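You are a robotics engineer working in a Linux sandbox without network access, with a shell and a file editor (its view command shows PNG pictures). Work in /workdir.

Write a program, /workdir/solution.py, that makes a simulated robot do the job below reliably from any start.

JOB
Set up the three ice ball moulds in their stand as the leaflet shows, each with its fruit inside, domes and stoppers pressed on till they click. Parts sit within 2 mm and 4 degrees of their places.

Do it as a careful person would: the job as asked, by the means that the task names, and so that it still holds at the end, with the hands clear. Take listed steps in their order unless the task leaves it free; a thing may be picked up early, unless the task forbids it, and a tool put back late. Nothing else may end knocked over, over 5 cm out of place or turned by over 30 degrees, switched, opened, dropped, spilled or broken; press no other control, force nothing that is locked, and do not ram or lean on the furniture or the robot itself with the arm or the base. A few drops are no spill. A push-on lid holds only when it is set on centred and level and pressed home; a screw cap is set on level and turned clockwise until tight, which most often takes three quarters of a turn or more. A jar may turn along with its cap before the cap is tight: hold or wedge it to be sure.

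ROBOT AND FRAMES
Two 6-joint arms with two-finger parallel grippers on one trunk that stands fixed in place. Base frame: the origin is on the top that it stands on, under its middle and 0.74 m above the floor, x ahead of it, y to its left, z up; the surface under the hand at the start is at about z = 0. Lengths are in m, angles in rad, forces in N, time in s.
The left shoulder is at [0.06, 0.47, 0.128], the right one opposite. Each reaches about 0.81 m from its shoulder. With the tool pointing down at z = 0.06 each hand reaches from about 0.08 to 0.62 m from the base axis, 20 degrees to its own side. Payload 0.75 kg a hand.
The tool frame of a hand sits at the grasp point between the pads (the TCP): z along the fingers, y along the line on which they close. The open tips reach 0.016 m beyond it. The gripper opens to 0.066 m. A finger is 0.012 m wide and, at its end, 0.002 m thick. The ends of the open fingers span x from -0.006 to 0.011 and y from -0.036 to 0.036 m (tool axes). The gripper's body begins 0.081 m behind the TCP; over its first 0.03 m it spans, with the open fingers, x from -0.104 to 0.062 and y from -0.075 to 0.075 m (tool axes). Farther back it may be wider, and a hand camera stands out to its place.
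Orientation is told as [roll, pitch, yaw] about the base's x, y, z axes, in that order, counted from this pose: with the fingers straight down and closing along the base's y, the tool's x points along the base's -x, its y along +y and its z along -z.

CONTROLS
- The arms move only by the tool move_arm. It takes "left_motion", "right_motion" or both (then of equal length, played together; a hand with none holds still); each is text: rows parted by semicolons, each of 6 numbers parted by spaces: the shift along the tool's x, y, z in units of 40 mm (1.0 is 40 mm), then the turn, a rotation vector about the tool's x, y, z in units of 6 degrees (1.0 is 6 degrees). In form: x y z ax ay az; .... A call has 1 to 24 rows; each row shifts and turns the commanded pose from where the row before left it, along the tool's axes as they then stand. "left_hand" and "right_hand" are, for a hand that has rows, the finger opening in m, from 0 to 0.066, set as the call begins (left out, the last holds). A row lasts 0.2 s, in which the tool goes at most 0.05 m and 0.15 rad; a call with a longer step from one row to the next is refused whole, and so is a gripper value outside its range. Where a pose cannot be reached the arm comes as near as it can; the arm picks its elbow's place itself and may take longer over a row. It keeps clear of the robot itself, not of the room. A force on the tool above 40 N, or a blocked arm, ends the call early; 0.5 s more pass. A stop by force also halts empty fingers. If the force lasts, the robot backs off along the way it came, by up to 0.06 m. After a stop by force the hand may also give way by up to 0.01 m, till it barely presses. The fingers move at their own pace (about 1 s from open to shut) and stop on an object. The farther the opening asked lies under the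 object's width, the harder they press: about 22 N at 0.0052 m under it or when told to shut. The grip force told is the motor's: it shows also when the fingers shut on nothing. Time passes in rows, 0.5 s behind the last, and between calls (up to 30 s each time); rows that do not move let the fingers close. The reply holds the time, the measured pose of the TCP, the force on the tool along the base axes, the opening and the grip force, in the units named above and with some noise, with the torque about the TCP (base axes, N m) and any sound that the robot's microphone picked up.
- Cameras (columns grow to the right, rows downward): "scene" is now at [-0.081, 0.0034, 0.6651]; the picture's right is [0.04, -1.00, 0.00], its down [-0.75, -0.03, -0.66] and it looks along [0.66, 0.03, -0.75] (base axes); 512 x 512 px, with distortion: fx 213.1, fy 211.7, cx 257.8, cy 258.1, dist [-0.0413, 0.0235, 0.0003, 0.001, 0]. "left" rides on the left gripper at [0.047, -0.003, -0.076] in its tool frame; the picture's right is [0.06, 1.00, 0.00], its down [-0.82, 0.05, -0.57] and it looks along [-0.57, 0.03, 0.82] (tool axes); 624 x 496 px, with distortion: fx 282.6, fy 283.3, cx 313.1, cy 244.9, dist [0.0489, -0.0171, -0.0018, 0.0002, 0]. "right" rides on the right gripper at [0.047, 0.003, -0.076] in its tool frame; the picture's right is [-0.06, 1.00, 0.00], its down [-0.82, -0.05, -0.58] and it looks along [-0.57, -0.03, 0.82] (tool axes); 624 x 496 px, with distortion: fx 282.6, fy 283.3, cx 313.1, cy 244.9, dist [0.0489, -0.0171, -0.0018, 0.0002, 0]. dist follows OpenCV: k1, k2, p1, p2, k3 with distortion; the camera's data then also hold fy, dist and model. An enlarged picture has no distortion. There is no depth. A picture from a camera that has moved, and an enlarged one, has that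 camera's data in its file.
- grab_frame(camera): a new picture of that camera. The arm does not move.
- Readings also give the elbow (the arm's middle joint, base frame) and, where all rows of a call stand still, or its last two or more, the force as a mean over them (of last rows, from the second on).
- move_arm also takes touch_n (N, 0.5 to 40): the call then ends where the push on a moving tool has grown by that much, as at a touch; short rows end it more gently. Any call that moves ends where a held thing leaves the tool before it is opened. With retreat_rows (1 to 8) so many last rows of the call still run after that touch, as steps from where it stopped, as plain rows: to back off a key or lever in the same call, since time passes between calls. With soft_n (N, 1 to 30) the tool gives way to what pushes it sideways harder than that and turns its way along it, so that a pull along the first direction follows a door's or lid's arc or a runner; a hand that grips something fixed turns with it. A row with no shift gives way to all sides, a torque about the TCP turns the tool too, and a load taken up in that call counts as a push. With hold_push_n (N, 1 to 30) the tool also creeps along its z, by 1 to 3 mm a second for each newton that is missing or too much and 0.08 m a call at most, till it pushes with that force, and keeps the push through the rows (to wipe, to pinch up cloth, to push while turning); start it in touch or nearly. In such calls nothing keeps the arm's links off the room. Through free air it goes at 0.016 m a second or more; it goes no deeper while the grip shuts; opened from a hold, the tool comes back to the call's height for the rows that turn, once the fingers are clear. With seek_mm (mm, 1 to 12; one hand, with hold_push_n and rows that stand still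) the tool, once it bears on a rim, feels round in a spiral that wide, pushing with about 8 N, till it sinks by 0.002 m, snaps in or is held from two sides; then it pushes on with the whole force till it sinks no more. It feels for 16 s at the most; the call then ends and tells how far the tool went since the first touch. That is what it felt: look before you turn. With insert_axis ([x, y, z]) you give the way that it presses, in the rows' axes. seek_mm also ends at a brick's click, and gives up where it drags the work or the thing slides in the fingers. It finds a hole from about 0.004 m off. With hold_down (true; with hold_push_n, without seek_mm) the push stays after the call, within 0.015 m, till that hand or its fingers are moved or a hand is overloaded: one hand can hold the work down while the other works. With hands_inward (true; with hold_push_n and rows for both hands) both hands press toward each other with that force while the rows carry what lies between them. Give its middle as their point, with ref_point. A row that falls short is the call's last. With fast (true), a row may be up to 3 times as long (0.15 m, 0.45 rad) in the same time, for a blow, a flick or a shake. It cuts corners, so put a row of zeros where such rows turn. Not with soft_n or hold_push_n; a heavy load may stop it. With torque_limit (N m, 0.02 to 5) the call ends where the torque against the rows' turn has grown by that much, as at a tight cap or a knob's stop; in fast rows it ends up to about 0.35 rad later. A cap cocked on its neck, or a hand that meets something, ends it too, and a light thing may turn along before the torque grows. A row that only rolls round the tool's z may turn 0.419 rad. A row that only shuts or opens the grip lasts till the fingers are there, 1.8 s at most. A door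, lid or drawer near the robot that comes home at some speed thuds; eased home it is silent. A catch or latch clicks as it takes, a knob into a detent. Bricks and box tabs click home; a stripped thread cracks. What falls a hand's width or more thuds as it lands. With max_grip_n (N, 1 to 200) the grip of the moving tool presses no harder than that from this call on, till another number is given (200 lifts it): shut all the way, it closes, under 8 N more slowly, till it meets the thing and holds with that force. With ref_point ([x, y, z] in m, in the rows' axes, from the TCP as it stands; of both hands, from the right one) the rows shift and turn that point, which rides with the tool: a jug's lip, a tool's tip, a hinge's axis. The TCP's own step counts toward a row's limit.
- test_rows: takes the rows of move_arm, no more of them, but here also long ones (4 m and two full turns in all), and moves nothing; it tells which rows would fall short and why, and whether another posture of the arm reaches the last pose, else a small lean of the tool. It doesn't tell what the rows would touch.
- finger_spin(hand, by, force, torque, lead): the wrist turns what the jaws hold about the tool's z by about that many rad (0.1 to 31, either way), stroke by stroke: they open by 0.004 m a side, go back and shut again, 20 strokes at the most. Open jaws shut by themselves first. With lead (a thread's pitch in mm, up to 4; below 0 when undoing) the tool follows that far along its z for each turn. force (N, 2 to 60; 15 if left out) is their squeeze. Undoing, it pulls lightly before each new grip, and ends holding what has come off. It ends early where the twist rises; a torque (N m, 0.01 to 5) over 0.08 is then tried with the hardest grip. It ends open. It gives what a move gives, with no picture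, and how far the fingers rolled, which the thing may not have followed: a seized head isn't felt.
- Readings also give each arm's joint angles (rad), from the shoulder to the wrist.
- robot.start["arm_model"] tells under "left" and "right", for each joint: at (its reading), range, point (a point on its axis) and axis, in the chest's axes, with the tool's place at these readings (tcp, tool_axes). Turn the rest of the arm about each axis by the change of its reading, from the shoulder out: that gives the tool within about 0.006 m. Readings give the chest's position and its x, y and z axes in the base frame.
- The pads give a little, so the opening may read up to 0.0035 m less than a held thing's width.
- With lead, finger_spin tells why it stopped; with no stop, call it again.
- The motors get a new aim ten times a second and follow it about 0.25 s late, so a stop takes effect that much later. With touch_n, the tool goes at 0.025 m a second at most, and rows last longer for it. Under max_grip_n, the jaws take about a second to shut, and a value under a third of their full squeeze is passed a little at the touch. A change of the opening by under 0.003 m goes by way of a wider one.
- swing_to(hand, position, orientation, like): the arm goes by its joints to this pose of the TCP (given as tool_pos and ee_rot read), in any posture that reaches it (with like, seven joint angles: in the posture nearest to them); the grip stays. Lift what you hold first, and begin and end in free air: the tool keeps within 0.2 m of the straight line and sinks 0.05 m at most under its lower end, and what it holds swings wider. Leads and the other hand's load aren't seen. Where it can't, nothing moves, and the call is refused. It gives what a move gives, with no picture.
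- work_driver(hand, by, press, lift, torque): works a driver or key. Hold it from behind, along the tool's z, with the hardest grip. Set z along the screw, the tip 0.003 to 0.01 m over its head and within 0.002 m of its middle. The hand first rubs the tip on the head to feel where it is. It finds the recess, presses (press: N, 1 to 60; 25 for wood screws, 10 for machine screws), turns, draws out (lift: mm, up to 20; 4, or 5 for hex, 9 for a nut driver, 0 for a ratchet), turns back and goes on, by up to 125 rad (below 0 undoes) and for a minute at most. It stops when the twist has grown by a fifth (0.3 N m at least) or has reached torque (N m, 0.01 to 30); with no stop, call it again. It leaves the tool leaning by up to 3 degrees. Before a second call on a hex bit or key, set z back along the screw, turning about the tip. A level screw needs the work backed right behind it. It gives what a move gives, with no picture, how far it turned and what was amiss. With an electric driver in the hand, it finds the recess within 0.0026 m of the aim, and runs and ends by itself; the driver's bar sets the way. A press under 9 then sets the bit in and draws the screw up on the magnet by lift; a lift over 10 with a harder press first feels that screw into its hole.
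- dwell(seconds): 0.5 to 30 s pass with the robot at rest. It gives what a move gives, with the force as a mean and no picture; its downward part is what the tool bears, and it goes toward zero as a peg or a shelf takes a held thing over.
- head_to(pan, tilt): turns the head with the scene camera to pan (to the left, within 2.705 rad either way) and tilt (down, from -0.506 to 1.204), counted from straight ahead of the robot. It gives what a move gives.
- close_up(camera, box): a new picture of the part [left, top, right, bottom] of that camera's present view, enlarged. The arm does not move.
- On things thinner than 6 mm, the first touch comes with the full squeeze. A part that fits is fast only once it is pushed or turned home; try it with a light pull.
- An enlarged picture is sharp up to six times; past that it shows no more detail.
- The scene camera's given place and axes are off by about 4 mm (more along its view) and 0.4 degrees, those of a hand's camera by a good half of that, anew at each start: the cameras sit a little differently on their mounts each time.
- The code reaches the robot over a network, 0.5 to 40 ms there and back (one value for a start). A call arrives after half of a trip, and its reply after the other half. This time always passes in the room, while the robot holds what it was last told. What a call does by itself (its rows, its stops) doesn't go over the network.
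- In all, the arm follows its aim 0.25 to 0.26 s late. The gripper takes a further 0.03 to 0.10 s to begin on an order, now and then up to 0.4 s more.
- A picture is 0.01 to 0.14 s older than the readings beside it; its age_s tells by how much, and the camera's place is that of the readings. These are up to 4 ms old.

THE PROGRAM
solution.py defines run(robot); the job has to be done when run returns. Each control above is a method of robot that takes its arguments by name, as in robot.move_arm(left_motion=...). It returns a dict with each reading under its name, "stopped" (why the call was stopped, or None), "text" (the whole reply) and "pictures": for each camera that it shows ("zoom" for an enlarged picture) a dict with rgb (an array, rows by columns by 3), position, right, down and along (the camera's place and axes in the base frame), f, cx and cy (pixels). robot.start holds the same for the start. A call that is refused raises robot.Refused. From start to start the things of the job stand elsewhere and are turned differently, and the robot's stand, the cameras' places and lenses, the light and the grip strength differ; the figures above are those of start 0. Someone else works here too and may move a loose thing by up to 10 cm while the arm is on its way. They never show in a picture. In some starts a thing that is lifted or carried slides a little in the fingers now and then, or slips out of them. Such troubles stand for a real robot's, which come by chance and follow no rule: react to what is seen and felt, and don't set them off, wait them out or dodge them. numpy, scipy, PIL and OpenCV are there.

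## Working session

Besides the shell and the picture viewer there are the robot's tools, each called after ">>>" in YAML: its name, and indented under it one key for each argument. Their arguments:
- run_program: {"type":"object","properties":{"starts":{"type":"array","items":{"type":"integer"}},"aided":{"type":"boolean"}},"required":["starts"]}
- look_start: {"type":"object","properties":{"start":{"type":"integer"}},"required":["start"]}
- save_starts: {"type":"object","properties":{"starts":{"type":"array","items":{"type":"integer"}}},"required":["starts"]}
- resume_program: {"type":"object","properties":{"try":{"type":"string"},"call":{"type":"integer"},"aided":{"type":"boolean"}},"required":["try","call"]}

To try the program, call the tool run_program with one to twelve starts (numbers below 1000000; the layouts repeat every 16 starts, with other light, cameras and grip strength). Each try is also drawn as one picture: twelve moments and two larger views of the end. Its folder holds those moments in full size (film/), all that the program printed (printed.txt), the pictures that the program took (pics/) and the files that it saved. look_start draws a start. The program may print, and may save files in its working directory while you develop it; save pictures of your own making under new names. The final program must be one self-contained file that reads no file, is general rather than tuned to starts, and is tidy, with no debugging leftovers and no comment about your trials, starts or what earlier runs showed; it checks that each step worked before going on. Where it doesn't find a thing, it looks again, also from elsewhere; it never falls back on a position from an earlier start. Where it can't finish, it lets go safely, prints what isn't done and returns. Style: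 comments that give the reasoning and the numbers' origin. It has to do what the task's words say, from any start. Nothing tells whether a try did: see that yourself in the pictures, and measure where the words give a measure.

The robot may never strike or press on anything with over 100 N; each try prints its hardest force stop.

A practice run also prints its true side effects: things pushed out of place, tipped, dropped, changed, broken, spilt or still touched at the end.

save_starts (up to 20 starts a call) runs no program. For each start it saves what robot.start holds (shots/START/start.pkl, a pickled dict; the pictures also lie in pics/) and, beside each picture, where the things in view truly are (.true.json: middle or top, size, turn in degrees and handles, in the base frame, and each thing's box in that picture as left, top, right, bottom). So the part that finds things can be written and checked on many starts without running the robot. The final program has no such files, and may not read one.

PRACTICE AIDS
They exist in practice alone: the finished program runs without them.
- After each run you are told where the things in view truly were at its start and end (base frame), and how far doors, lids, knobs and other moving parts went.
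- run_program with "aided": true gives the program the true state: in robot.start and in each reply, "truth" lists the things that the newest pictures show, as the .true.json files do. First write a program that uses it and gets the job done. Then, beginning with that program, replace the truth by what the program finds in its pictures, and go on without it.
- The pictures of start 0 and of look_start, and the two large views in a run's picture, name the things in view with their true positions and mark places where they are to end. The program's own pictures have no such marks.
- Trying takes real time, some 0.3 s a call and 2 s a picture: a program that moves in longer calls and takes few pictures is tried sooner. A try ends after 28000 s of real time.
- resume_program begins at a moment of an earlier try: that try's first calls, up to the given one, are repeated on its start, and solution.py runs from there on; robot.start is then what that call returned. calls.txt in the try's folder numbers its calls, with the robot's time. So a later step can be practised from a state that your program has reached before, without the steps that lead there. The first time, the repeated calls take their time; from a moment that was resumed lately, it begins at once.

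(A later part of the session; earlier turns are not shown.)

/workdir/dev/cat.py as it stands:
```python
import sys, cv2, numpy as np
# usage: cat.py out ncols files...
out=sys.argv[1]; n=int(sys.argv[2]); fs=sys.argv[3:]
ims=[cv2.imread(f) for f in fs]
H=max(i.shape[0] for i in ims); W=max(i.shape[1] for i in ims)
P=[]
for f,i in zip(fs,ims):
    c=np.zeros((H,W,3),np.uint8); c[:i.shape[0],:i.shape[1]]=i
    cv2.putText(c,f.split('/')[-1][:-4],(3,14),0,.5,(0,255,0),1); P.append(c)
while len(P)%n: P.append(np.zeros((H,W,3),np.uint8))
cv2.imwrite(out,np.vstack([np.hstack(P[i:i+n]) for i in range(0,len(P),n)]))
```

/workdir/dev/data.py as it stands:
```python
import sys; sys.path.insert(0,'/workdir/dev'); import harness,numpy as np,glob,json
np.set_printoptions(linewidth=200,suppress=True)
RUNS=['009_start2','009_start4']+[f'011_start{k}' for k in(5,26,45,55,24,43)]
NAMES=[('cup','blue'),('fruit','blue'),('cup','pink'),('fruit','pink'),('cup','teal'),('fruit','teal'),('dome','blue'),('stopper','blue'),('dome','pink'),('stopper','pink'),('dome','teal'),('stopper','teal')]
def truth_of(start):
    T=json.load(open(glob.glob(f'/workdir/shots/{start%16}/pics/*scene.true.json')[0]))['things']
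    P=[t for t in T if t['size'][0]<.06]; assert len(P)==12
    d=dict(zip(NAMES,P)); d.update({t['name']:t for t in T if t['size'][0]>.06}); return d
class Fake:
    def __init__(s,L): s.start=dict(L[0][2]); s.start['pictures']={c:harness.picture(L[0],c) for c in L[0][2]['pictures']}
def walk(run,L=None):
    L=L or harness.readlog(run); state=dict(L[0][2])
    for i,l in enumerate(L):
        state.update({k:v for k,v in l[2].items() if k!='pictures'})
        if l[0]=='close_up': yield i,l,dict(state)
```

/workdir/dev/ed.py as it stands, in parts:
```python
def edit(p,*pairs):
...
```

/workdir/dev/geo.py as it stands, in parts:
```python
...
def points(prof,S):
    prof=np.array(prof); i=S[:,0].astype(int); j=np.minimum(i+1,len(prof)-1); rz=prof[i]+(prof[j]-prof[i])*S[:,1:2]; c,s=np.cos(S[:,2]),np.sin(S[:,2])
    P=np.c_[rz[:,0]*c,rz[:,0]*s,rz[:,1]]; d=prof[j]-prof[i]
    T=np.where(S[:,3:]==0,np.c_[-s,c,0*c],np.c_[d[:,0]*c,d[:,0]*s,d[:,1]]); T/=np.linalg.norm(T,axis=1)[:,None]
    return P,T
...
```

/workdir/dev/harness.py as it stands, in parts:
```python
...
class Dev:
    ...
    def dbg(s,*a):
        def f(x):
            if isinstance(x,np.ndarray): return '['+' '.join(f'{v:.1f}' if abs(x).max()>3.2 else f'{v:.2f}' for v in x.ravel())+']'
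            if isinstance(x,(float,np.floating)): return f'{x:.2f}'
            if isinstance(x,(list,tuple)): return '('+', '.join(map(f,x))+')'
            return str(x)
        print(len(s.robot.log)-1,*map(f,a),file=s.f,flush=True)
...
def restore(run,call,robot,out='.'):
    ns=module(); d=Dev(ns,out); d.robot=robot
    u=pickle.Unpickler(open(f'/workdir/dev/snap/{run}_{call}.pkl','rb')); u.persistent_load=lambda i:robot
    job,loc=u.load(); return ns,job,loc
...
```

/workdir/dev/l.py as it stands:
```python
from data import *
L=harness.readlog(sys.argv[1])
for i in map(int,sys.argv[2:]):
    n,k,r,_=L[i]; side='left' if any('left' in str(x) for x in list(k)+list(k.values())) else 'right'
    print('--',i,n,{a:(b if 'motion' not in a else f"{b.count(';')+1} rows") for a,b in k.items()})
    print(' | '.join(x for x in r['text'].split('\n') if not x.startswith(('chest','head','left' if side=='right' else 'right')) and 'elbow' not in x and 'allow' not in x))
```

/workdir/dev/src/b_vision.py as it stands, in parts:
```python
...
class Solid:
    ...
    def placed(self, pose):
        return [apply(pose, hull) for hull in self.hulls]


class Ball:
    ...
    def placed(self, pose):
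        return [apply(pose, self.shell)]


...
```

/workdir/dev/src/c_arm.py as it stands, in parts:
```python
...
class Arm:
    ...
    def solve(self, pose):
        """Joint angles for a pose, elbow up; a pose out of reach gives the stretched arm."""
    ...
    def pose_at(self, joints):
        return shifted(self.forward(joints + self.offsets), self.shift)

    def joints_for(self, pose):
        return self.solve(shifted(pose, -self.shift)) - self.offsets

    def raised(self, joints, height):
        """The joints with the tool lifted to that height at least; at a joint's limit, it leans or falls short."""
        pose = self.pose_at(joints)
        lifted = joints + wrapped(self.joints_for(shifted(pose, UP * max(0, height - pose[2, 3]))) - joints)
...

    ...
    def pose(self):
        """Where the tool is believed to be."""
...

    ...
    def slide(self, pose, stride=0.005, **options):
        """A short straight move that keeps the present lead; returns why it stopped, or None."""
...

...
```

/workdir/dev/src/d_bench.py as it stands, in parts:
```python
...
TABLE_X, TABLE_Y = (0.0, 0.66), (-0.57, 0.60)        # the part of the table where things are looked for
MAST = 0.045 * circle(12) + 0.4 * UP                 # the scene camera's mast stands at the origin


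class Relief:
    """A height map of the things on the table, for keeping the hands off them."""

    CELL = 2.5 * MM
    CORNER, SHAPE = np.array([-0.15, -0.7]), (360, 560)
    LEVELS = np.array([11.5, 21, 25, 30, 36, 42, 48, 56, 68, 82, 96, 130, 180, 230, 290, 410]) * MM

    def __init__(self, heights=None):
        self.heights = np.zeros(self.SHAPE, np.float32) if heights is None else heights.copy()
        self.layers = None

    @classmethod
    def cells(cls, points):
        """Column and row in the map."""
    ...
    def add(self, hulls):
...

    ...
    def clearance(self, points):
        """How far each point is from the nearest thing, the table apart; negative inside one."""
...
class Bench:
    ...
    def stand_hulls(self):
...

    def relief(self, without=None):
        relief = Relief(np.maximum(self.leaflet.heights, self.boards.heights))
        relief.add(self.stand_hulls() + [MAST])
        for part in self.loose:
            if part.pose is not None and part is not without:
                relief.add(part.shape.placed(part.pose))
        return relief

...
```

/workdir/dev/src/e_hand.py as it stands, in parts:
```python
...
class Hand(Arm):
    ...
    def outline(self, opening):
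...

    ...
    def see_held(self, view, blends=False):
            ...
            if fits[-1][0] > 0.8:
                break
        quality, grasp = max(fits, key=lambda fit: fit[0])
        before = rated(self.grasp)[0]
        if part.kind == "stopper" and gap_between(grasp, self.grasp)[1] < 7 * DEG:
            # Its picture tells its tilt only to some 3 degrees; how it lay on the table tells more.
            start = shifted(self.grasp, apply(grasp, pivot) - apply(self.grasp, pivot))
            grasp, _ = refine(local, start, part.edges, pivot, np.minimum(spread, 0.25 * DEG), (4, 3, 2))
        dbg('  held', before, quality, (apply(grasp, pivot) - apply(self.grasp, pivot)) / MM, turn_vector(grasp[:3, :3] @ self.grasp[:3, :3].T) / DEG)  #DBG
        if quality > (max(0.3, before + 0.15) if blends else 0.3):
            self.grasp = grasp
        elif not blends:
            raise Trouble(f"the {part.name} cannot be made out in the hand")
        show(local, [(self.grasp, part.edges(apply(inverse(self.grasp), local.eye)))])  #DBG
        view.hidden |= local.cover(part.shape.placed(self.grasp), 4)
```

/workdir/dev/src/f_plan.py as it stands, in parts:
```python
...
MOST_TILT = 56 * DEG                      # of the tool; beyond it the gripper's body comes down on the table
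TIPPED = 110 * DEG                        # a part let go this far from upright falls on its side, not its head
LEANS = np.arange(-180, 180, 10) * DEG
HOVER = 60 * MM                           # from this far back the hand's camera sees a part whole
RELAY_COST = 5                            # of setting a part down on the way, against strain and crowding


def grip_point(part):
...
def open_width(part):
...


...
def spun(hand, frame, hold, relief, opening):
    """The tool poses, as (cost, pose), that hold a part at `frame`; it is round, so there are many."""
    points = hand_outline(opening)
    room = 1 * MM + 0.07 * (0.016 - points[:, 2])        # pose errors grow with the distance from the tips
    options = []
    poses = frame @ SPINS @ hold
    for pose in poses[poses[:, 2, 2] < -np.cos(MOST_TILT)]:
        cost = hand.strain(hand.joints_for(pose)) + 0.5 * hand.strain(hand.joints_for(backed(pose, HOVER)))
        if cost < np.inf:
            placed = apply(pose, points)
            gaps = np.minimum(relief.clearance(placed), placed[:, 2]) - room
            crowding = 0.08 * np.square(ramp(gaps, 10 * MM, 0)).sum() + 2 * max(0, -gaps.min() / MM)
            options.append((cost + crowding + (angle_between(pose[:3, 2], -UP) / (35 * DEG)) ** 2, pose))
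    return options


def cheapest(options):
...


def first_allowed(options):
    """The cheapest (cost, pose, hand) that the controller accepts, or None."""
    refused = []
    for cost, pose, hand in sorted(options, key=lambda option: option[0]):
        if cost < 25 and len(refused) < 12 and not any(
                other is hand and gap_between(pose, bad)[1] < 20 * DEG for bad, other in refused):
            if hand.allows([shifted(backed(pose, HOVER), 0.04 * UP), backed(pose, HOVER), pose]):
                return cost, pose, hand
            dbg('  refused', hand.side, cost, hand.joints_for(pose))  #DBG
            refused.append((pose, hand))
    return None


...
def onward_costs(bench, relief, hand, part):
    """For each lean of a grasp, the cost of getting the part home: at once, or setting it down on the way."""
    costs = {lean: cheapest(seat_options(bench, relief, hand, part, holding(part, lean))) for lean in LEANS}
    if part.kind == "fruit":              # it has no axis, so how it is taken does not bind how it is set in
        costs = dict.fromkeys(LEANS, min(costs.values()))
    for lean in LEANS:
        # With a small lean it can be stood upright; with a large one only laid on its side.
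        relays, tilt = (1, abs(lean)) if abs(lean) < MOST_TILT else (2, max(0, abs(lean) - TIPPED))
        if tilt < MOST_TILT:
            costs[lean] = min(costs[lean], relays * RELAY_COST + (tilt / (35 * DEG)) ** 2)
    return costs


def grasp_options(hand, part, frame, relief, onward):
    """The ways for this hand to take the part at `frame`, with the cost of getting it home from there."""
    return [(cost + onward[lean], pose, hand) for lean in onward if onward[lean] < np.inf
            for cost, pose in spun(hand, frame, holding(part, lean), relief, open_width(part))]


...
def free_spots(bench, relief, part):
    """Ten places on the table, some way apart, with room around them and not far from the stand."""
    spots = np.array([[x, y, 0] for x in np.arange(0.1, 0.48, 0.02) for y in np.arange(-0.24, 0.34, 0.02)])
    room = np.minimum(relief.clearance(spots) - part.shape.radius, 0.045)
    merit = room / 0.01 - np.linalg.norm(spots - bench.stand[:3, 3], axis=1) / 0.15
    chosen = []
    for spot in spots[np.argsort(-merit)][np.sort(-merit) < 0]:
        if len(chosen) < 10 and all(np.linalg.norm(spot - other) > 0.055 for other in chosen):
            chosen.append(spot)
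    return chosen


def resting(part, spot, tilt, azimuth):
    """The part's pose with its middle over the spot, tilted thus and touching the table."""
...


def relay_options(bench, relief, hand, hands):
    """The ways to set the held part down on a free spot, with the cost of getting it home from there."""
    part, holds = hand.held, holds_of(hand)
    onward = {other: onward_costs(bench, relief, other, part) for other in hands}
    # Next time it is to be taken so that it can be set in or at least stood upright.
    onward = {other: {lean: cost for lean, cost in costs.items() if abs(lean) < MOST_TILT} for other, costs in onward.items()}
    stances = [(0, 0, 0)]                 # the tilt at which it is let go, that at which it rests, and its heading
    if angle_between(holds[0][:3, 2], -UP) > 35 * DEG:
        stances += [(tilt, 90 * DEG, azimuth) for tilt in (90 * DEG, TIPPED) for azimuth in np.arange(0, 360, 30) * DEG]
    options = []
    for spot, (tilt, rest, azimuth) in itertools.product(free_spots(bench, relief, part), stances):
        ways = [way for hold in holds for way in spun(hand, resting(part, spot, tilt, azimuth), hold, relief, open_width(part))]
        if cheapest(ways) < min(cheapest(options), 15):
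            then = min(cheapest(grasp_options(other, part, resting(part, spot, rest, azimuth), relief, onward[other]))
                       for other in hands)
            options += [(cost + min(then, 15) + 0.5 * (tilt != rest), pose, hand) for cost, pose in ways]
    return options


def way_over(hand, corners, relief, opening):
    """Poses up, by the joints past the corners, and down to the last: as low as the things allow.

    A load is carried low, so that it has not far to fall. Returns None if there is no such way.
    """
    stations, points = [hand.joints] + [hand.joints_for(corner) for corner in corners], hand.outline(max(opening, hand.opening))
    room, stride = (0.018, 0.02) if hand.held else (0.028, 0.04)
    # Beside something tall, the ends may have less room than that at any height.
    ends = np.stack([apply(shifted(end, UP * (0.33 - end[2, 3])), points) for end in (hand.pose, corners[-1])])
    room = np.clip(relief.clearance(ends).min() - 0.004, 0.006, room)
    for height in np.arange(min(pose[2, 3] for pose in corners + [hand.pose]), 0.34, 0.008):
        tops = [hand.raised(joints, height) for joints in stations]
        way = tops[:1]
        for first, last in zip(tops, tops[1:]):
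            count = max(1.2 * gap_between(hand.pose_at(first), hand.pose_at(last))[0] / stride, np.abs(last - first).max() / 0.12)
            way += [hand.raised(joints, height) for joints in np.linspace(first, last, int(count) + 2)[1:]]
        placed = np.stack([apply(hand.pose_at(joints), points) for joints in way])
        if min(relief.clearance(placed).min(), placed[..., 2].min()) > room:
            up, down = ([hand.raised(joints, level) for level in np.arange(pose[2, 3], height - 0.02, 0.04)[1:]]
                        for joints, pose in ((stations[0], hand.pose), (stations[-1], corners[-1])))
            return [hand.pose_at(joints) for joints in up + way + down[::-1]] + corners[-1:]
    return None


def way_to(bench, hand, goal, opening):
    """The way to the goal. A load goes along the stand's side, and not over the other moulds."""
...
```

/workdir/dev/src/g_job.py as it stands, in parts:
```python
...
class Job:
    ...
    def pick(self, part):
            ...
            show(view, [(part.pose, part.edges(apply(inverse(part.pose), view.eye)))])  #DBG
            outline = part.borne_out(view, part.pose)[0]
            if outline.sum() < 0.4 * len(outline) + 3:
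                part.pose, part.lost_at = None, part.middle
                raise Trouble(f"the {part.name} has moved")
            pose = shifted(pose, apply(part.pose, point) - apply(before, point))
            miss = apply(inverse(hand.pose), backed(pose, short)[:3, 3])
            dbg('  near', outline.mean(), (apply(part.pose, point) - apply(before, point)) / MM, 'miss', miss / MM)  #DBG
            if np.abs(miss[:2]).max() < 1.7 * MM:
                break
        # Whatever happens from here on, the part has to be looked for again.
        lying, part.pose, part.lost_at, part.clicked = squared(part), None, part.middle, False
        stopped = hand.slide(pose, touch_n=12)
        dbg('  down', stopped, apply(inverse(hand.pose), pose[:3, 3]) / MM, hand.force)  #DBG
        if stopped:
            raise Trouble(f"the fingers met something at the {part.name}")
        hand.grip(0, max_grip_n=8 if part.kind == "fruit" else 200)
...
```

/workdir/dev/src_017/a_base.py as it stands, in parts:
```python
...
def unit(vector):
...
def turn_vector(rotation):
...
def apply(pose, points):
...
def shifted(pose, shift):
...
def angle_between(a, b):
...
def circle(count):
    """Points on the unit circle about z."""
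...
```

```bash
cd /workdir && grep -n "cal\|learnt" runs/025_start6/dbg.txt | head -30; sed -n '/== pink stopper/,$p' runs/025_start6/dbg.txt | head -120
```

```text
3:9 cal left 0.69 [-12.1 -10.8 9.8] [-4.3 2.6 3.0]
5:12 cal left 0.70 [3.2 -2.0 2.2] [-0.17 -0.17 0.01]
7:16 cal left 0.66 [-2.65 -0.67 0.23] [-0.02 -0.45 -0.04]
9:19 cal left 0.66 [0.03 -1.00 -0.65] [0.02 -0.18 0.09]
10:19   learnt 2.17 [-15.3 5.1 1.5 68.4 43.6 18.3] [7.0 -10.1 -1.6]
14:24 cal right 0.77 [-4.0 4.5 1.1] [-0.05 0.08 1.74]
16:27 cal right 0.81 [-0.56 -0.42 1.97] [-0.10 0.40 0.16]
18:31 cal right 0.77 [0.94 1.25 0.36] [0.36 -0.12 0.06]
20:34 cal right 0.81 [0.31 0.39 -0.53] [-0.00 0.26 0.06]
21:34   learnt 1.07 [-2.7 0.8 1.7 -5.4 -2.2 29.6] [-1.1 -5.0 -0.8]
393 == pink stopper
394  plan right 0.69 tilt 10.00 lean 10.00 [1.11 -0.04 2.31 0.07 1.04 0.26]
394   ways (276)
396   sight ((1.18, pink stopper, 11, 0))
396   spot [-0.93 0.93 0.00] 0.02
397  plan right 0.69 tilt 10.00 lean 10.00 [1.12 -0.04 2.31 0.07 1.04 0.26]
399   near 0.71 [-0.17 -0.26 0.63] miss [0.62 1.65 0.88]
400   down None [-0.23 -1.11 -0.04] [0.60 0.20 1.70]
401   width 16.40 17.60
403   held 0.44 0.48 [-0.42 -0.12 1.99] [-0.01 -0.01 -0.00]
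404  seat 0.56 [1.28 0.57 1.17 0.14 1.29 2.26]
404   ways (215, 223, 210)
408   held 0.24 0.45 [-6.7 0.1 9.5] [0.00 0.01 0.00]
408   line 0.60 [-1.10 1.68 0.74] [0.02 0.46 0.35] miss [2.7 -5.1 -12.7] 0.64
410   held 0.21 0.30 [1.5 -0.1 -3.9] [-0.00 -0.00 -0.00]
410   line 0.59 [-0.49 0.81 0.57] [-0.37 0.43 0.33] miss [-1.37 0.86 -2.94] 0.42
412   held 0.39 0.44 [-0.23 -0.04 0.38] [-0.00 0.00 -0.00]
412   line 0.60 [-0.48 0.35 0.41] [-0.41 0.47 0.24] miss [1.66 0.74 2.91] 0.47
414   held 0.36 0.40 [-0.27 0.02 0.41] [-0.00 0.00 -0.00]
414   line 0.59 [-0.50 0.97 0.89] [-0.06 0.37 0.41] miss [-0.51 1.14 -0.07] 0.61
416   held 0.23 0.36 [1.22 -0.08 -3.04] [-0.00 0.00 -0.00]
416   line 0.60 [-0.82 1.29 1.24] [0.01 0.45 0.33] miss [-0.26 0.85 -2.05] 0.21
417    press 5.80 None [-0.8 -1.0 3.5] [-0.9 -4.6 0.0] False
418    press 1.80 None [-0.84 -1.03 2.98] [-0.60 -0.40 0.40] False
419    press -2.20 None [-0.93 -0.25 -1.08] [1.20 0.60 1.30] False
420    press -6.20 None [-0.7 0.1 -5.1] [1.10 0.60 2.70] False
421    seek 10 [0.5 1.0 -4.5] [-1.0 -1.5 6.4] False None
422    seek 16 [0.9 -4.5 -3.4] [1.3 9.5 9.5] False None
425   ways (171, 205, 206)
428   held 0.37 0.46 [-0.51 -0.06 0.50] [-0.00 0.00 -0.00]
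428   line 0.58 [-1.43 0.76 0.78] [-0.04 0.34 0.37] miss [-0.52 2.09 -2.29] 0.29
430   held 0.32 0.38 [-0.19 -0.07 -0.09] [0.00 0.01 0.00]
430   line 0.58 [-0.41 0.36 0.52] [0.12 0.32 0.37] miss [0.18 0.71 -0.20] 0.22
431    press 5.80 None [-0.4 0.5 6.0] [1.20 0.90 0.80] False
432    press 1.80 None [-0.2 1.1 4.6] [0.40 0.00 1.50] False
433    press -2.20 None [-0.40 0.09 -1.33] [0.90 0.20 1.10] False
434    press -6.20 None [0.0 1.2 -3.7] [-0.2 -0.1 3.8] False
435    seek 10 [0.7 2.9 -4.1] [-1.3 -2.0 5.3] False None
436    seek 16 [1.3 3.3 -3.6] [0.2 -1.9 5.5] False None
439   ways (168, 202, 203)
442   held 0.39 0.46 [0.01 -0.05 -0.40] [-0.00 0.01 -0.00]
442   line 0.62 [-0.23 0.31 0.14] [-0.09 0.49 0.39] miss [1.24 0.41 -3.19] 0.20
444   held 0.33 0.40 [-0.43 0.02 0.50] [-0.00 0.00 -0.00]
444   line 0.61 [-0.96 0.43 -0.15] [-0.08 0.71 0.42] miss [-0.81 -0.20 -0.20] 0.09
445    press 5.80 None [-0.3 -0.0 7.9] [0.50 0.60 1.70] False
446    press 1.80 None [-1.2 0.5 4.2] [0.80 0.70 2.10] False
447    press -2.20 None [-0.81 1.66 -0.43] [-0.80 1.30 2.40] False
448    press -6.20 None [-1.0 1.3 -3.7] [1.1 0.2 3.3] False
449    seek 10 [-0.0 3.0 -3.5] [-0.7 -0.5 6.1] False None
450    seek 16 [-0.94 -2.04 -2.97] [0.5 9.6 9.9] False None
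451 !! the pink stopper does not go in
452  relay (0.51, [0.30 -0.02 0.04])
454   ways (182, 187, 189)
456   held 0.35 0.56 [3.8 -0.2 -5.8] [-0.1 10.6 0.0]
458   set down [0.25 -1.30 -2.66] [-0.60 0.00 1.60]
460   ways (265)
465    hole -0.23
465    on seat 0.80 0.80
465    on seat 0.83 0.83
465 == pink stopper
466  plan left 0.37 tilt 0.00 lean 0.00 [-1.10 0.75 1.07 -0.07 1.27 -0.09]
466   ways (294)
469   sight ((1.21, pink stopper, -2, 3))
469   spot [-0.48 1.48 -0.00] 2.72
470  plan left 0.37 tilt 0.00 lean 0.00 [-1.10 0.74 1.09 -0.07 1.27 -0.09]
472   near 0.80 [-0.03 0.03 0.27] miss [-0.6 -1.9 -6.1]
474   near 0.83 [-0.47 0.23 0.07] miss [0.12 0.44 1.39]
475   down None [0.06 -0.07 0.37] [0.30 -1.40 1.30]
476   width 16.90 17.60
478   held 0.41 0.61 [-0.87 -0.16 0.90] [0.00 -0.01 -0.00]
479  seat 0.29 [-1.27 0.31 1.57 -0.07 1.21 -0.26]
479   ways (164, 165, 167)
482   held 0.40 0.46 [0.91 0.07 -1.14] [0.00 -0.01 -0.00]
482   line 0.56 [0.27 0.74 1.16] [0.12 -0.35 0.19] miss [1.4 0.2 -4.9] 0.60
484   held 0.40 0.46 [0.57 0.08 -0.64] [0.00 -0.01 -0.00]
484   line 0.53 [-0.11 0.88 1.87] [0.16 -0.08 0.23] miss [-0.62 0.58 1.07] 0.17
485    press 5.80 None [0.7 -0.3 7.0] [-0.20 0.00 2.50] False
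486    press 1.80 None [0.2 -1.5 5.5] [-0.5 -1.4 6.8] False
487    press -2.20 None [0.16 -1.49 -0.95] [0.00 -1.20 3.10] True
490    hole -0.00
490   seat? 0.58 [0.11 1.32 1.55] [0.0 3.5 0.0]
490 True
490   ways (270)
495    hole -0.22
495    hole -0.11
495    on seat 0.82 0.82
495 == teal stopper
496  plan left 0.34 tilt 0.00 lean 0.00 [-0.98 0.64 1.27 -0.07 1.18 0.55]
496   ways (303)
498   sight ((1.20, teal stopper, -3, 0))
498   spot [-0.03 1.40 0.00] 0.47
499  plan left 0.35 tilt 0.00 lean 0.00 [-0.98 0.64 1.27 -0.07 1.18 0.56]
501   near 0.83 [-0.63 -1.27 -0.50] miss [-1.34 -0.83 -2.62]
502   down None [-0.88 -0.28 -0.05] [0.60 -0.90 1.20]
503   width 16.40 17.60
505   held 0.40 0.61 [-1.08 0.18 2.43] [0.00 0.01 0.00]
506  seat 0.26 [-1.32 0.56 1.15 -0.07 1.38 -0.30]
506   ways (167, 173, 176)
509   held 0.40 0.51 [2.7 -0.3 -4.1] [-0.00 -0.01 -0.00]
509   line 0.51 [0.20 0.47 -0.56] [-0.24 0.81 0.26] miss [-1.6 -1.2 -3.7] 1.13
511   held 0.38 0.48 [2.9 -0.3 -4.4] [-0.00 -0.01 -0.00]
511   line 0.51 [0.05 0.87 -1.04] [-0.30 1.21 0.11] miss [-0.66 1.45 -1.86] 0.54
513   held 0.39 0.50 [2.7 -0.3 -4.0] [-0.01 -0.01 -0.00]
513   line 0.52 [0.60 0.19 -0.24] [-0.90 1.16 0.09] miss [1.65 -0.20 2.60] 0.17
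515   held 0.38 0.49 [2.8 -0.3 -4.2] [-0.00 -0.00 -0.00]
515   line 0.52 [0.30 0.65 -0.24] [-0.48 1.17 0.17] miss [0.38 0.83 0.79] 0.17
516    press 5.80 None [0.0 -0.0 7.1] [-1.3 0.7 4.8] False
517    press 1.80 None [-0.1 -0.5 7.1] [-0.9 -1.2 5.3] False
518    seek 10 [-0.52 -2.65 -0.61] [0.3 -1.6 5.8] True stopped in row 2 (left hand): it sank and bears again, or is held from two sides; the commanded pose is now the measured one
521    hole -0.24
521   seat? 0.59 [0.90 1.70 2.29] [0.0 3.5 0.0]
521 True
523   ways (281)
528    hole -0.19
528    hole -0.11
528    hole -0.34
```

```bash
cd /workdir && python3 dev/cat.py /tmp/c.png 3 runs/025_start6/dbg/{403,408,410,416,428,456}.jpg; python3 dev/l.py 025_start6 421 422 | cut -c1-700; sed -n '/^256 ==/,/^291/p' runs/025_start8/dbg.txt
```

```text
-- 421 move_arm {'right_motion': '2 rows', 'hold_push_n': 10, 'seek_mm': 4, 'insert_axis': [-0.17275737934899663, 0.003940295523112911, 0.9849565279501707]}
time: 571.6 | right_tool_pos: [0.1861, 0.0521, 0.1099] | right_ee_rot: [-0.002, 0.194, -0.998] | right_ft_force: [-1.0, -1.5, 6.4] | right_mean force: [0.05, -0.86, 9.16] | right_moment: [0.0, 0.01, 0.0] | right_gripper_width: 0.0162 | right_gripper_force: 32.6 | right_joint angles: [1.279, 0.579, 0.0, 1.127, 0.154, 1.311, 2.246] | the right tool went since the first touch: [0.0011, 0.0006, -0.0003]
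-- 422 move_arm {'right_motion': '2 rows', 'hold_push_n': 16, 'seek_mm': 4, 'insert_axis': [-0.18610958404061548, -0.003972533239682236, 0.9825209624775884]}
time: 588.3 | right_tool_pos: [0.1864, 0.0469, 0.111] | right_ee_rot: [0.008, 0.206, -0.991] | right_ft_force: [1.3, 9.5, 9.5] | right_mean force: [-0.04, 0.33, 9.54] | right_moment: [0.14, 0.02, 0.01] | right_gripper_width: 0.0162 | right_gripper_force: 33.1 | right_joint angles: [1.274, 0.548, 0.0, 1.178, 0.159, 1.279, 2.231] | the right tool went since the first touch: [0.0003, -0.0052, 0.0015]
256 == pink dome
257  plan left 0.21 tilt 10.00 lean 10.00 [-0.97 0.70 1.12 -0.01 1.17 0.09]
257   ways (280)
259   sight ((1.53, pink dome, 0, 0))
259   spot [-0.63 -1.33 -0.13] 0.38
260  plan left 0.21 tilt 9.86 lean 10.00 [-0.97 0.71 1.11 -0.02 1.18 0.09]
262   near 0.90 [0.80 0.64 0.70] miss [-1.1 2.1 -3.4]
264   near 0.89 [-0.35 0.57 -1.09] miss [0.56 -2.91 0.74]
266   near 0.88 [0.97 0.20 0.07] miss [0.64 2.56 0.22]
268   near 0.89 [-0.70 -0.46 0.79] miss [-1.40 -2.39 -1.26]
270   near 0.88 [0.59 0.04 0.03] miss [-1.39 -0.42 -0.87]
271   down None [-0.41 -0.74 0.71] [-1.5 3.4 -0.9]
272   width 21.20 22.00
274   held 0.57 0.71 [-0.22 0.01 -0.31] [0.24 -0.16 -0.04]
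275  seat 0.12 [-1.07 0.36 1.56 0.01 1.07 -0.02]
275   ways (156, 214, 219, 159, 160)
278   held 0.61 0.61 [-0.08 0.01 0.13] [0.09 0.23 -0.02]
278   line 0.62 [0.78 0.95 0.15] [0.04 0.32 0.07] miss [-0.10 -0.39 -0.26] 0.07
280   held 0.61 0.61 [-0.03 -0.01 0.09] [-0.05 -0.00 0.01]
280   line 0.62 [0.47 0.77 -0.38] [-0.19 0.64 0.09] miss [-0.53 0.46 -0.92] 0.54
281    press 4.00 None [-0.8 0.5 4.2] [0.80 0.50 1.70] False
282    press 0.00 None [-0.35 -0.29 1.12] [-0.30 0.50 2.00] False
283    press -4.00 None [-0.45 -0.12 -0.65] [-0.7 2.6 6.9] True
286    on seat 0.75 0.75
286   seat? 0.69 [-0.46 1.17 1.14] [0.43 1.76 0.50]
286 True
286   ways (274)
291    on seat 0.80 0.80
```

View /tmp/c.png

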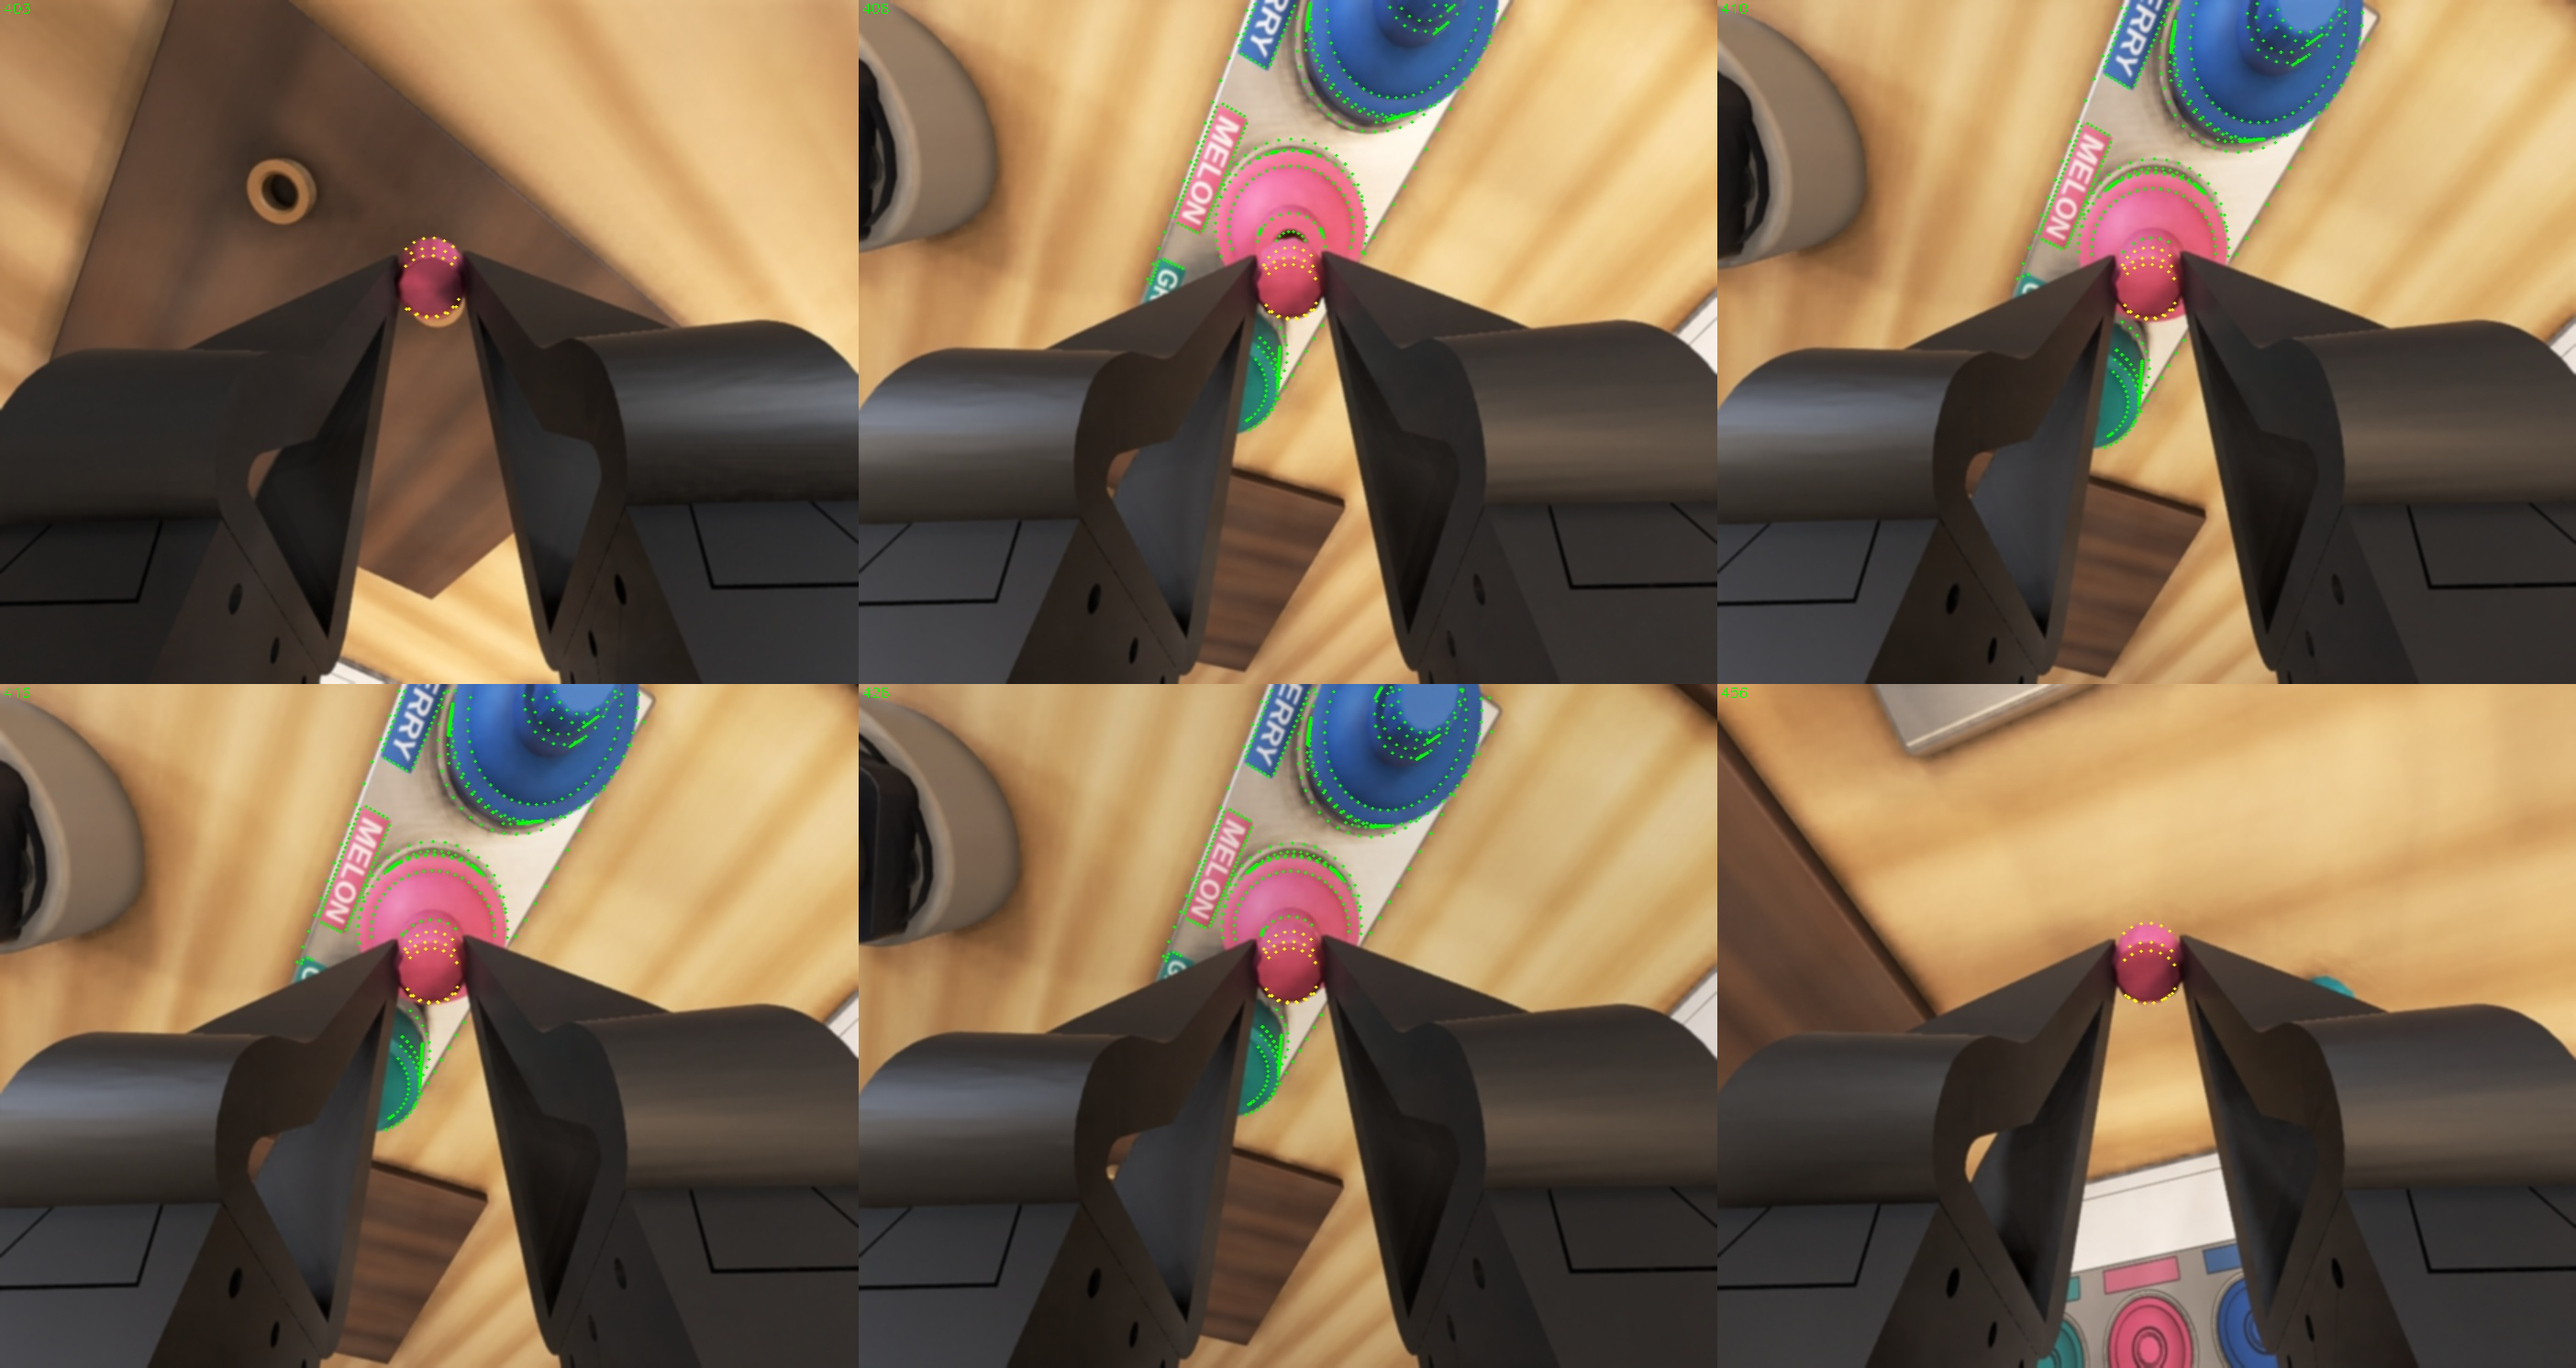

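```bash
cd /workdir/dev && python3 harness.py 025_start8 361 422 2>&1 | tail -1; cat > x6.py <<'E'
import harness, numpy as np, sys, time
class R:
    class Refused(Exception): pass
    log=[0]
ns,job,loc=harness.restore('025_start8',422,R,'/tmp/rp'); globals().update(ns); ns['dbg']=print
hand=job.hands[1]; bench=job.bench; relief=bench.relief()
print(hand.pose.round(3),hand.joints.round(2))
pts=hand.outline(hand.opening)
for h in (0.13,0.16,0.2,0.25,0.3,0.33):
    tops=[hand.raised(j,h) for j in (hand.joints,hand.joints_for(hand.rest))]
    way=[hand.raised(j,h) for j in np.linspace(*tops,12)]
    c=[relief.clearance(apply(hand.pose_at(j),pts)) for j in way]
    print(h,[round(x.min()/MM) for x in c], apply(hand.pose_at(way[np.argmin([x.min() for x in c])]),pts)[np.argmin(c[np.argmin([x.min() for x in c])])].round(3))
E
python3 x6.py
```

```text
Looking again: there is nowhere to set the pink stopper down.
[[ 0.648 -0.003  0.761  0.227]
 [ 0.    -1.    -0.005  0.053]
 [ 0.761  0.003 -0.648  0.127]
 [ 0.     0.     0.     1.   ]] [ 1.51  0.65  1.16 -0.81  1.42 -1.43]
0.13 [-6, 37, 60, 78, 104, 110, 102, 86, 119, 144, 164, 201] [ 0.037 -0.016  0.2  ]
0.16 [-6, 37, 82, 92, 117, 117, 106, 88, 125, 146, 165, 201] [ 0.037 -0.016  0.23 ]
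0.2 [-6, 38, 82, 120, 127, 120, 108, 95, 129, 147, 165, 201] [ 0.037 -0.016  0.27 ]
0.25 [-6, 39, 83, 128, 129, 122, 110, 108, 126, 147, 165, 201] [ 0.037 -0.016  0.32 ]
0.3 [-8, 39, 85, 130, 142, 130, 128, 105, 133, 161, 181, 206] [0.038 0.005 0.315]
0.33 [-9, 40, 90, 141, 146, 138, 128, 115, 131, 167, 181, 219] [ 0.037 -0.004  0.347]
```

```bash
cd /workdir/dev && python3 - <<'E'
from ed import edit
edit('d_bench.py',
('''MAST = 0.045 * circle(12) + 0.4 * UP                 # the scene camera's mast stands at the origin

''','''

def off_mast(points):
    """How far each point is from the scene camera's mast, which stands at the origin."""
    return np.hypot(points[..., 0], points[..., 1]) - 0.045

'''),
("relief.add(self.stand_hulls() + [MAST])","relief.add(self.stand_hulls())"),
("130, 180, 230, 290, 410]","130, 180, 230, 290]"))
edit('e_hand.py',
(('''        dbg('  held', before''','''        elif not blends:'''),'''        dbg('  held', before, quality, (apply(grasp, pivot) - apply(self.grasp, pivot)) / MM, turn_vector(grasp[:3, :3] @ self.grasp[:3, :3].T) / DEG)  #DBG
        # The smaller it looks, the worse that tells its distance; weigh it against how parts slide.
        moved, sight = (apply(grasp, pivot) - start for start in (apply(self.grasp, pivot), local.eye))
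        sideways, depth = (0.5, 30) if blends else (1.2, 0.025 / part.shape.radius)
        likely = sideways ** 2 * np.eye(3) + 4 ** 2 * np.outer(down, down)
        error = 0.2 ** 2 * np.eye(3) + depth ** 2 * np.outer(unit(sight), unit(sight))
        grasp = shifted(grasp, -error @ np.linalg.solve(likely + error, moved))
        if quality > (max(0.3, before + 0.15) if blends else 0.3):
            dbg('   taken', (apply(grasp, pivot) - apply(self.grasp, pivot)) / MM)  #DBG
            self.grasp = grasp
'''))
edit('f_plan.py',
("TIPPED = 110 * DEG ","TIPPED = 120 * DEG "),
("gaps = np.minimum(relief.clearance(placed), placed[:, 2]) - room","gaps = np.min([relief.clearance(placed), off_mast(placed), placed[:, 2]], axis=0) - room"),
(('''        # With a small lean it can''','''    return costs'''),'''        # With a small lean it can be stood upright, with a larger one laid on its side; from
        # straight above its foot it can only be moved to where there is more room.
        if abs(lean) < MOST_TILT:
            relays, tilt = 1, abs(lean)
        else:
            relays, tilt = (2, max(0, abs(lean) - TIPPED)) if abs(lean) < TIPPED + 45 * DEG else (3, 0)
        costs[lean] = min(costs[lean], relays * RELAY_COST + (tilt / (35 * DEG)) ** 2)
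'''),
("np.minimum(relief.clearance(spots) - part.shape.radius, 0.045)","np.minimum(np.minimum(relief.clearance(spots), off_mast(spots)) - part.shape.radius, 0.045)"),
(('''    # Next time it is to be taken''','''def way_over('''),'''    # The tilt at which it is let go, that at which it then rests, its heading, and a cost.
    stances = [(0, 0, 0, 0)]
    if angle_between(holds[0][:3, 2], -UP) > 35 * DEG:
        stances += [(tilt, 90 * DEG, azimuth, cost) for tilt, cost in ((90 * DEG, 0), (TIPPED, 0.5))
                    for azimuth in np.arange(0, 360, 30) * DEG] + [(np.pi, np.pi, 0, RELAY_COST)]
    options = []
    for spot, (tilt, rest, azimuth, extra) in itertools.product(free_spots(bench, relief, part), stances):
        ways = [way for hold in holds for way in spun(hand, resting(part, spot, tilt, azimuth), hold, relief, open_width(part))]
        budget = min(cheapest(options) + 2, MOST_COST) - cheapest(ways) - extra
        if budget > 0:
            then = min(cheapest(grasp_options(other, part, resting(part, spot, rest, azimuth), relief, onward[other], budget))
                       for other in hands)
            options += [(cost + extra + then, pose, hand) for cost, pose in ways]
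    return options


'''),
('''def grasp_options(hand, part, frame, relief, onward):''','''def grasp_options(hand, part, frame, relief, onward, budget=MOST_COST):'''),
("if onward[lean] < np.inf\n","if onward[lean] < budget\n"),
("if cost < 25 and","if cost < MOST_COST and"),
('''against strain and crowding
''','''against strain and crowding
MOST_COST = 25                            # a plan that costs more would touch something
'''),
(('''    # Beside something tall, the ends''','''    for height in'''),'''    # The ends may be close by the mast; the way between is not to come closer.
    by_mast = min(0.015, *(off_mast(apply(end, points)).min() - 0.005 for end in (hand.pose, corners[-1])))
'''),
("if min(relief.clearance(placed).min(), placed[..., 2].min()) > room:","if min(relief.clearance(placed).min(), placed[..., 2].min()) > room and off_mast(placed).min() > by_mast:"))
edit('g_job.py',
("if np.abs(miss[:2]).max() < 1.7 * MM:","if (np.abs(miss[:2]) < [1.7 * MM, 2.6 * MM]).all():        # the pads will centre it between them"))
E
grep -n "MAST" src/*.py; python3 x5.py 024_start8 341;python3 x5.py 025_start8 361; python3 x5.py 024_start7 344; cat >> x6.py <<'E'
print(len(way_to(bench,hand,hand.rest,0)))
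E
python3 x6.py | tail -2
```

```text
1.6330657005310059 355
9.5 [0.155 0.171 0.018] [ 0.43  0.75 -0.5 ] 20 [ 1.43  1.03  0.62 -0.07  1.2  -2.72]
11.7 [ 0.16  -0.05   0.018] [-0.   -0.87 -0.5 ] 20 [ 1.33  0.6   1.42 -0.    1.48 -0.21]
11.8 [0.155 0.009 0.018] [ 0.43 -0.75 -0.5 ] 20 [ 1.42  0.75  1.15 -0.14  1.55 -0.63]
11.9 [ 0.38  -0.09   0.018] [ 0.    0.87 -0.5 ] 20 [0.75 0.49 1.62 0.42 0.84 2.11]
11.9 [ 0.155 -0.009  0.018] [ 0.43  0.75 -0.5 ] 20 [ 1.38  0.37  1.82 -0.13  0.65 -2.66]
11.9 [ 0.151 -0.065  0.018] [ 0.75  0.43 -0.5 ] 20 [ 1.43  0.28  1.98 -0.36  0.74 -1.92]
11.9 [ 0.165 -0.069  0.018] [-0.43  0.75 -0.5 ] 20 [1.16 0.28 1.98 0.5  0.74 1.9 ]
11.9 [0.151 0.115 0.018] [ 0.75  0.43 -0.5 ] 20 [ 1.47  0.82  1.01 -0.24  1.15 -2.08]
0.8036348819732666 149
13.7 [ 0.151 -0.065  0.018] [ 0.75  0.43 -0.5 ] 40 [ 1.59  0.28  2.14 -1.04  0.71 -1.19]
14.6 [ 0.155 -0.009  0.018] [ 0.43  0.75 -0.5 ] 40 [ 1.44  0.31  2.09 -1.19  0.3  -1.58]
16.4 [0.155 0.171 0.018] [ 0.43  0.75 -0.5 ] 40 [ 1.48  0.79  1.2  -0.47  0.6  -2.34]
17.9 [0.175 0.051 0.018] [ 0.43  0.75 -0.5 ] 40 [ 1.41  0.46  1.83 -0.83  0.34 -1.98]
20.1 [0.18  0.06  0.023] [ 0.  0. -1.] 20 [1.32 0.55 1.51 0.06 0.75 0.02]
20.2 [0.18  0.06  0.023] [ 0.  0. -1.] 20 [ 1.43  0.67  1.29 -0.31  1.1   1.34]
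20.2 [0.18  0.06  0.023] [ 0.  0. -1.] 20 [ 1.42  0.62  1.38 -0.28  0.97  1.07]
20.8 [0.18  0.06  0.023] [ 0. -0. -1.] 20 [ 1.43  0.88  0.9  -0.25  1.54  2.  ]
1.3141772747039795 447
5.7 [0.14  0.171 0.009] [-0. -1. -0.] 10 [-1.39  0.26  1.99  0.12  1.05  0.18]
5.7 [0.19  0.126 0.009] [-0.87 -0.5  -0.  ] 10 [-1.4   0.3   1.92  0.28  0.96  1.13]
5.8 [ 0.4   -0.012  0.009] [ 0.  1. -0.] 10 [-0.93  0.79  1.05 -0.04  1.14 -2.43]
5.8 [0.4   0.131 0.009] [-0. -1. -0.] 10 [-0.89  0.7   1.22  0.19  1.33  0.67]
5.8 [0.152 0.16  0.009] [-1.  0. -0.] 10 [-1.5   0.12  2.19  0.32  0.8   1.5 ]
5.9 [0.4   0.108 0.009] [ 0.  1. -0.] 10 [-0.77  0.49  1.59 -0.08  0.92 -2.22]
6.1 [0.134 0.15  0.009] [ 0.5   0.87 -0.  ] 10 [-1.25  0.06  2.28 -0.13  0.68 -2.12]
6.1 [0.19  0.054 0.009] [-0.87  0.5  -0.  ] 10 [-1.4   0.34  1.85  0.25  0.81  2.18]
  ways [278]
18
```

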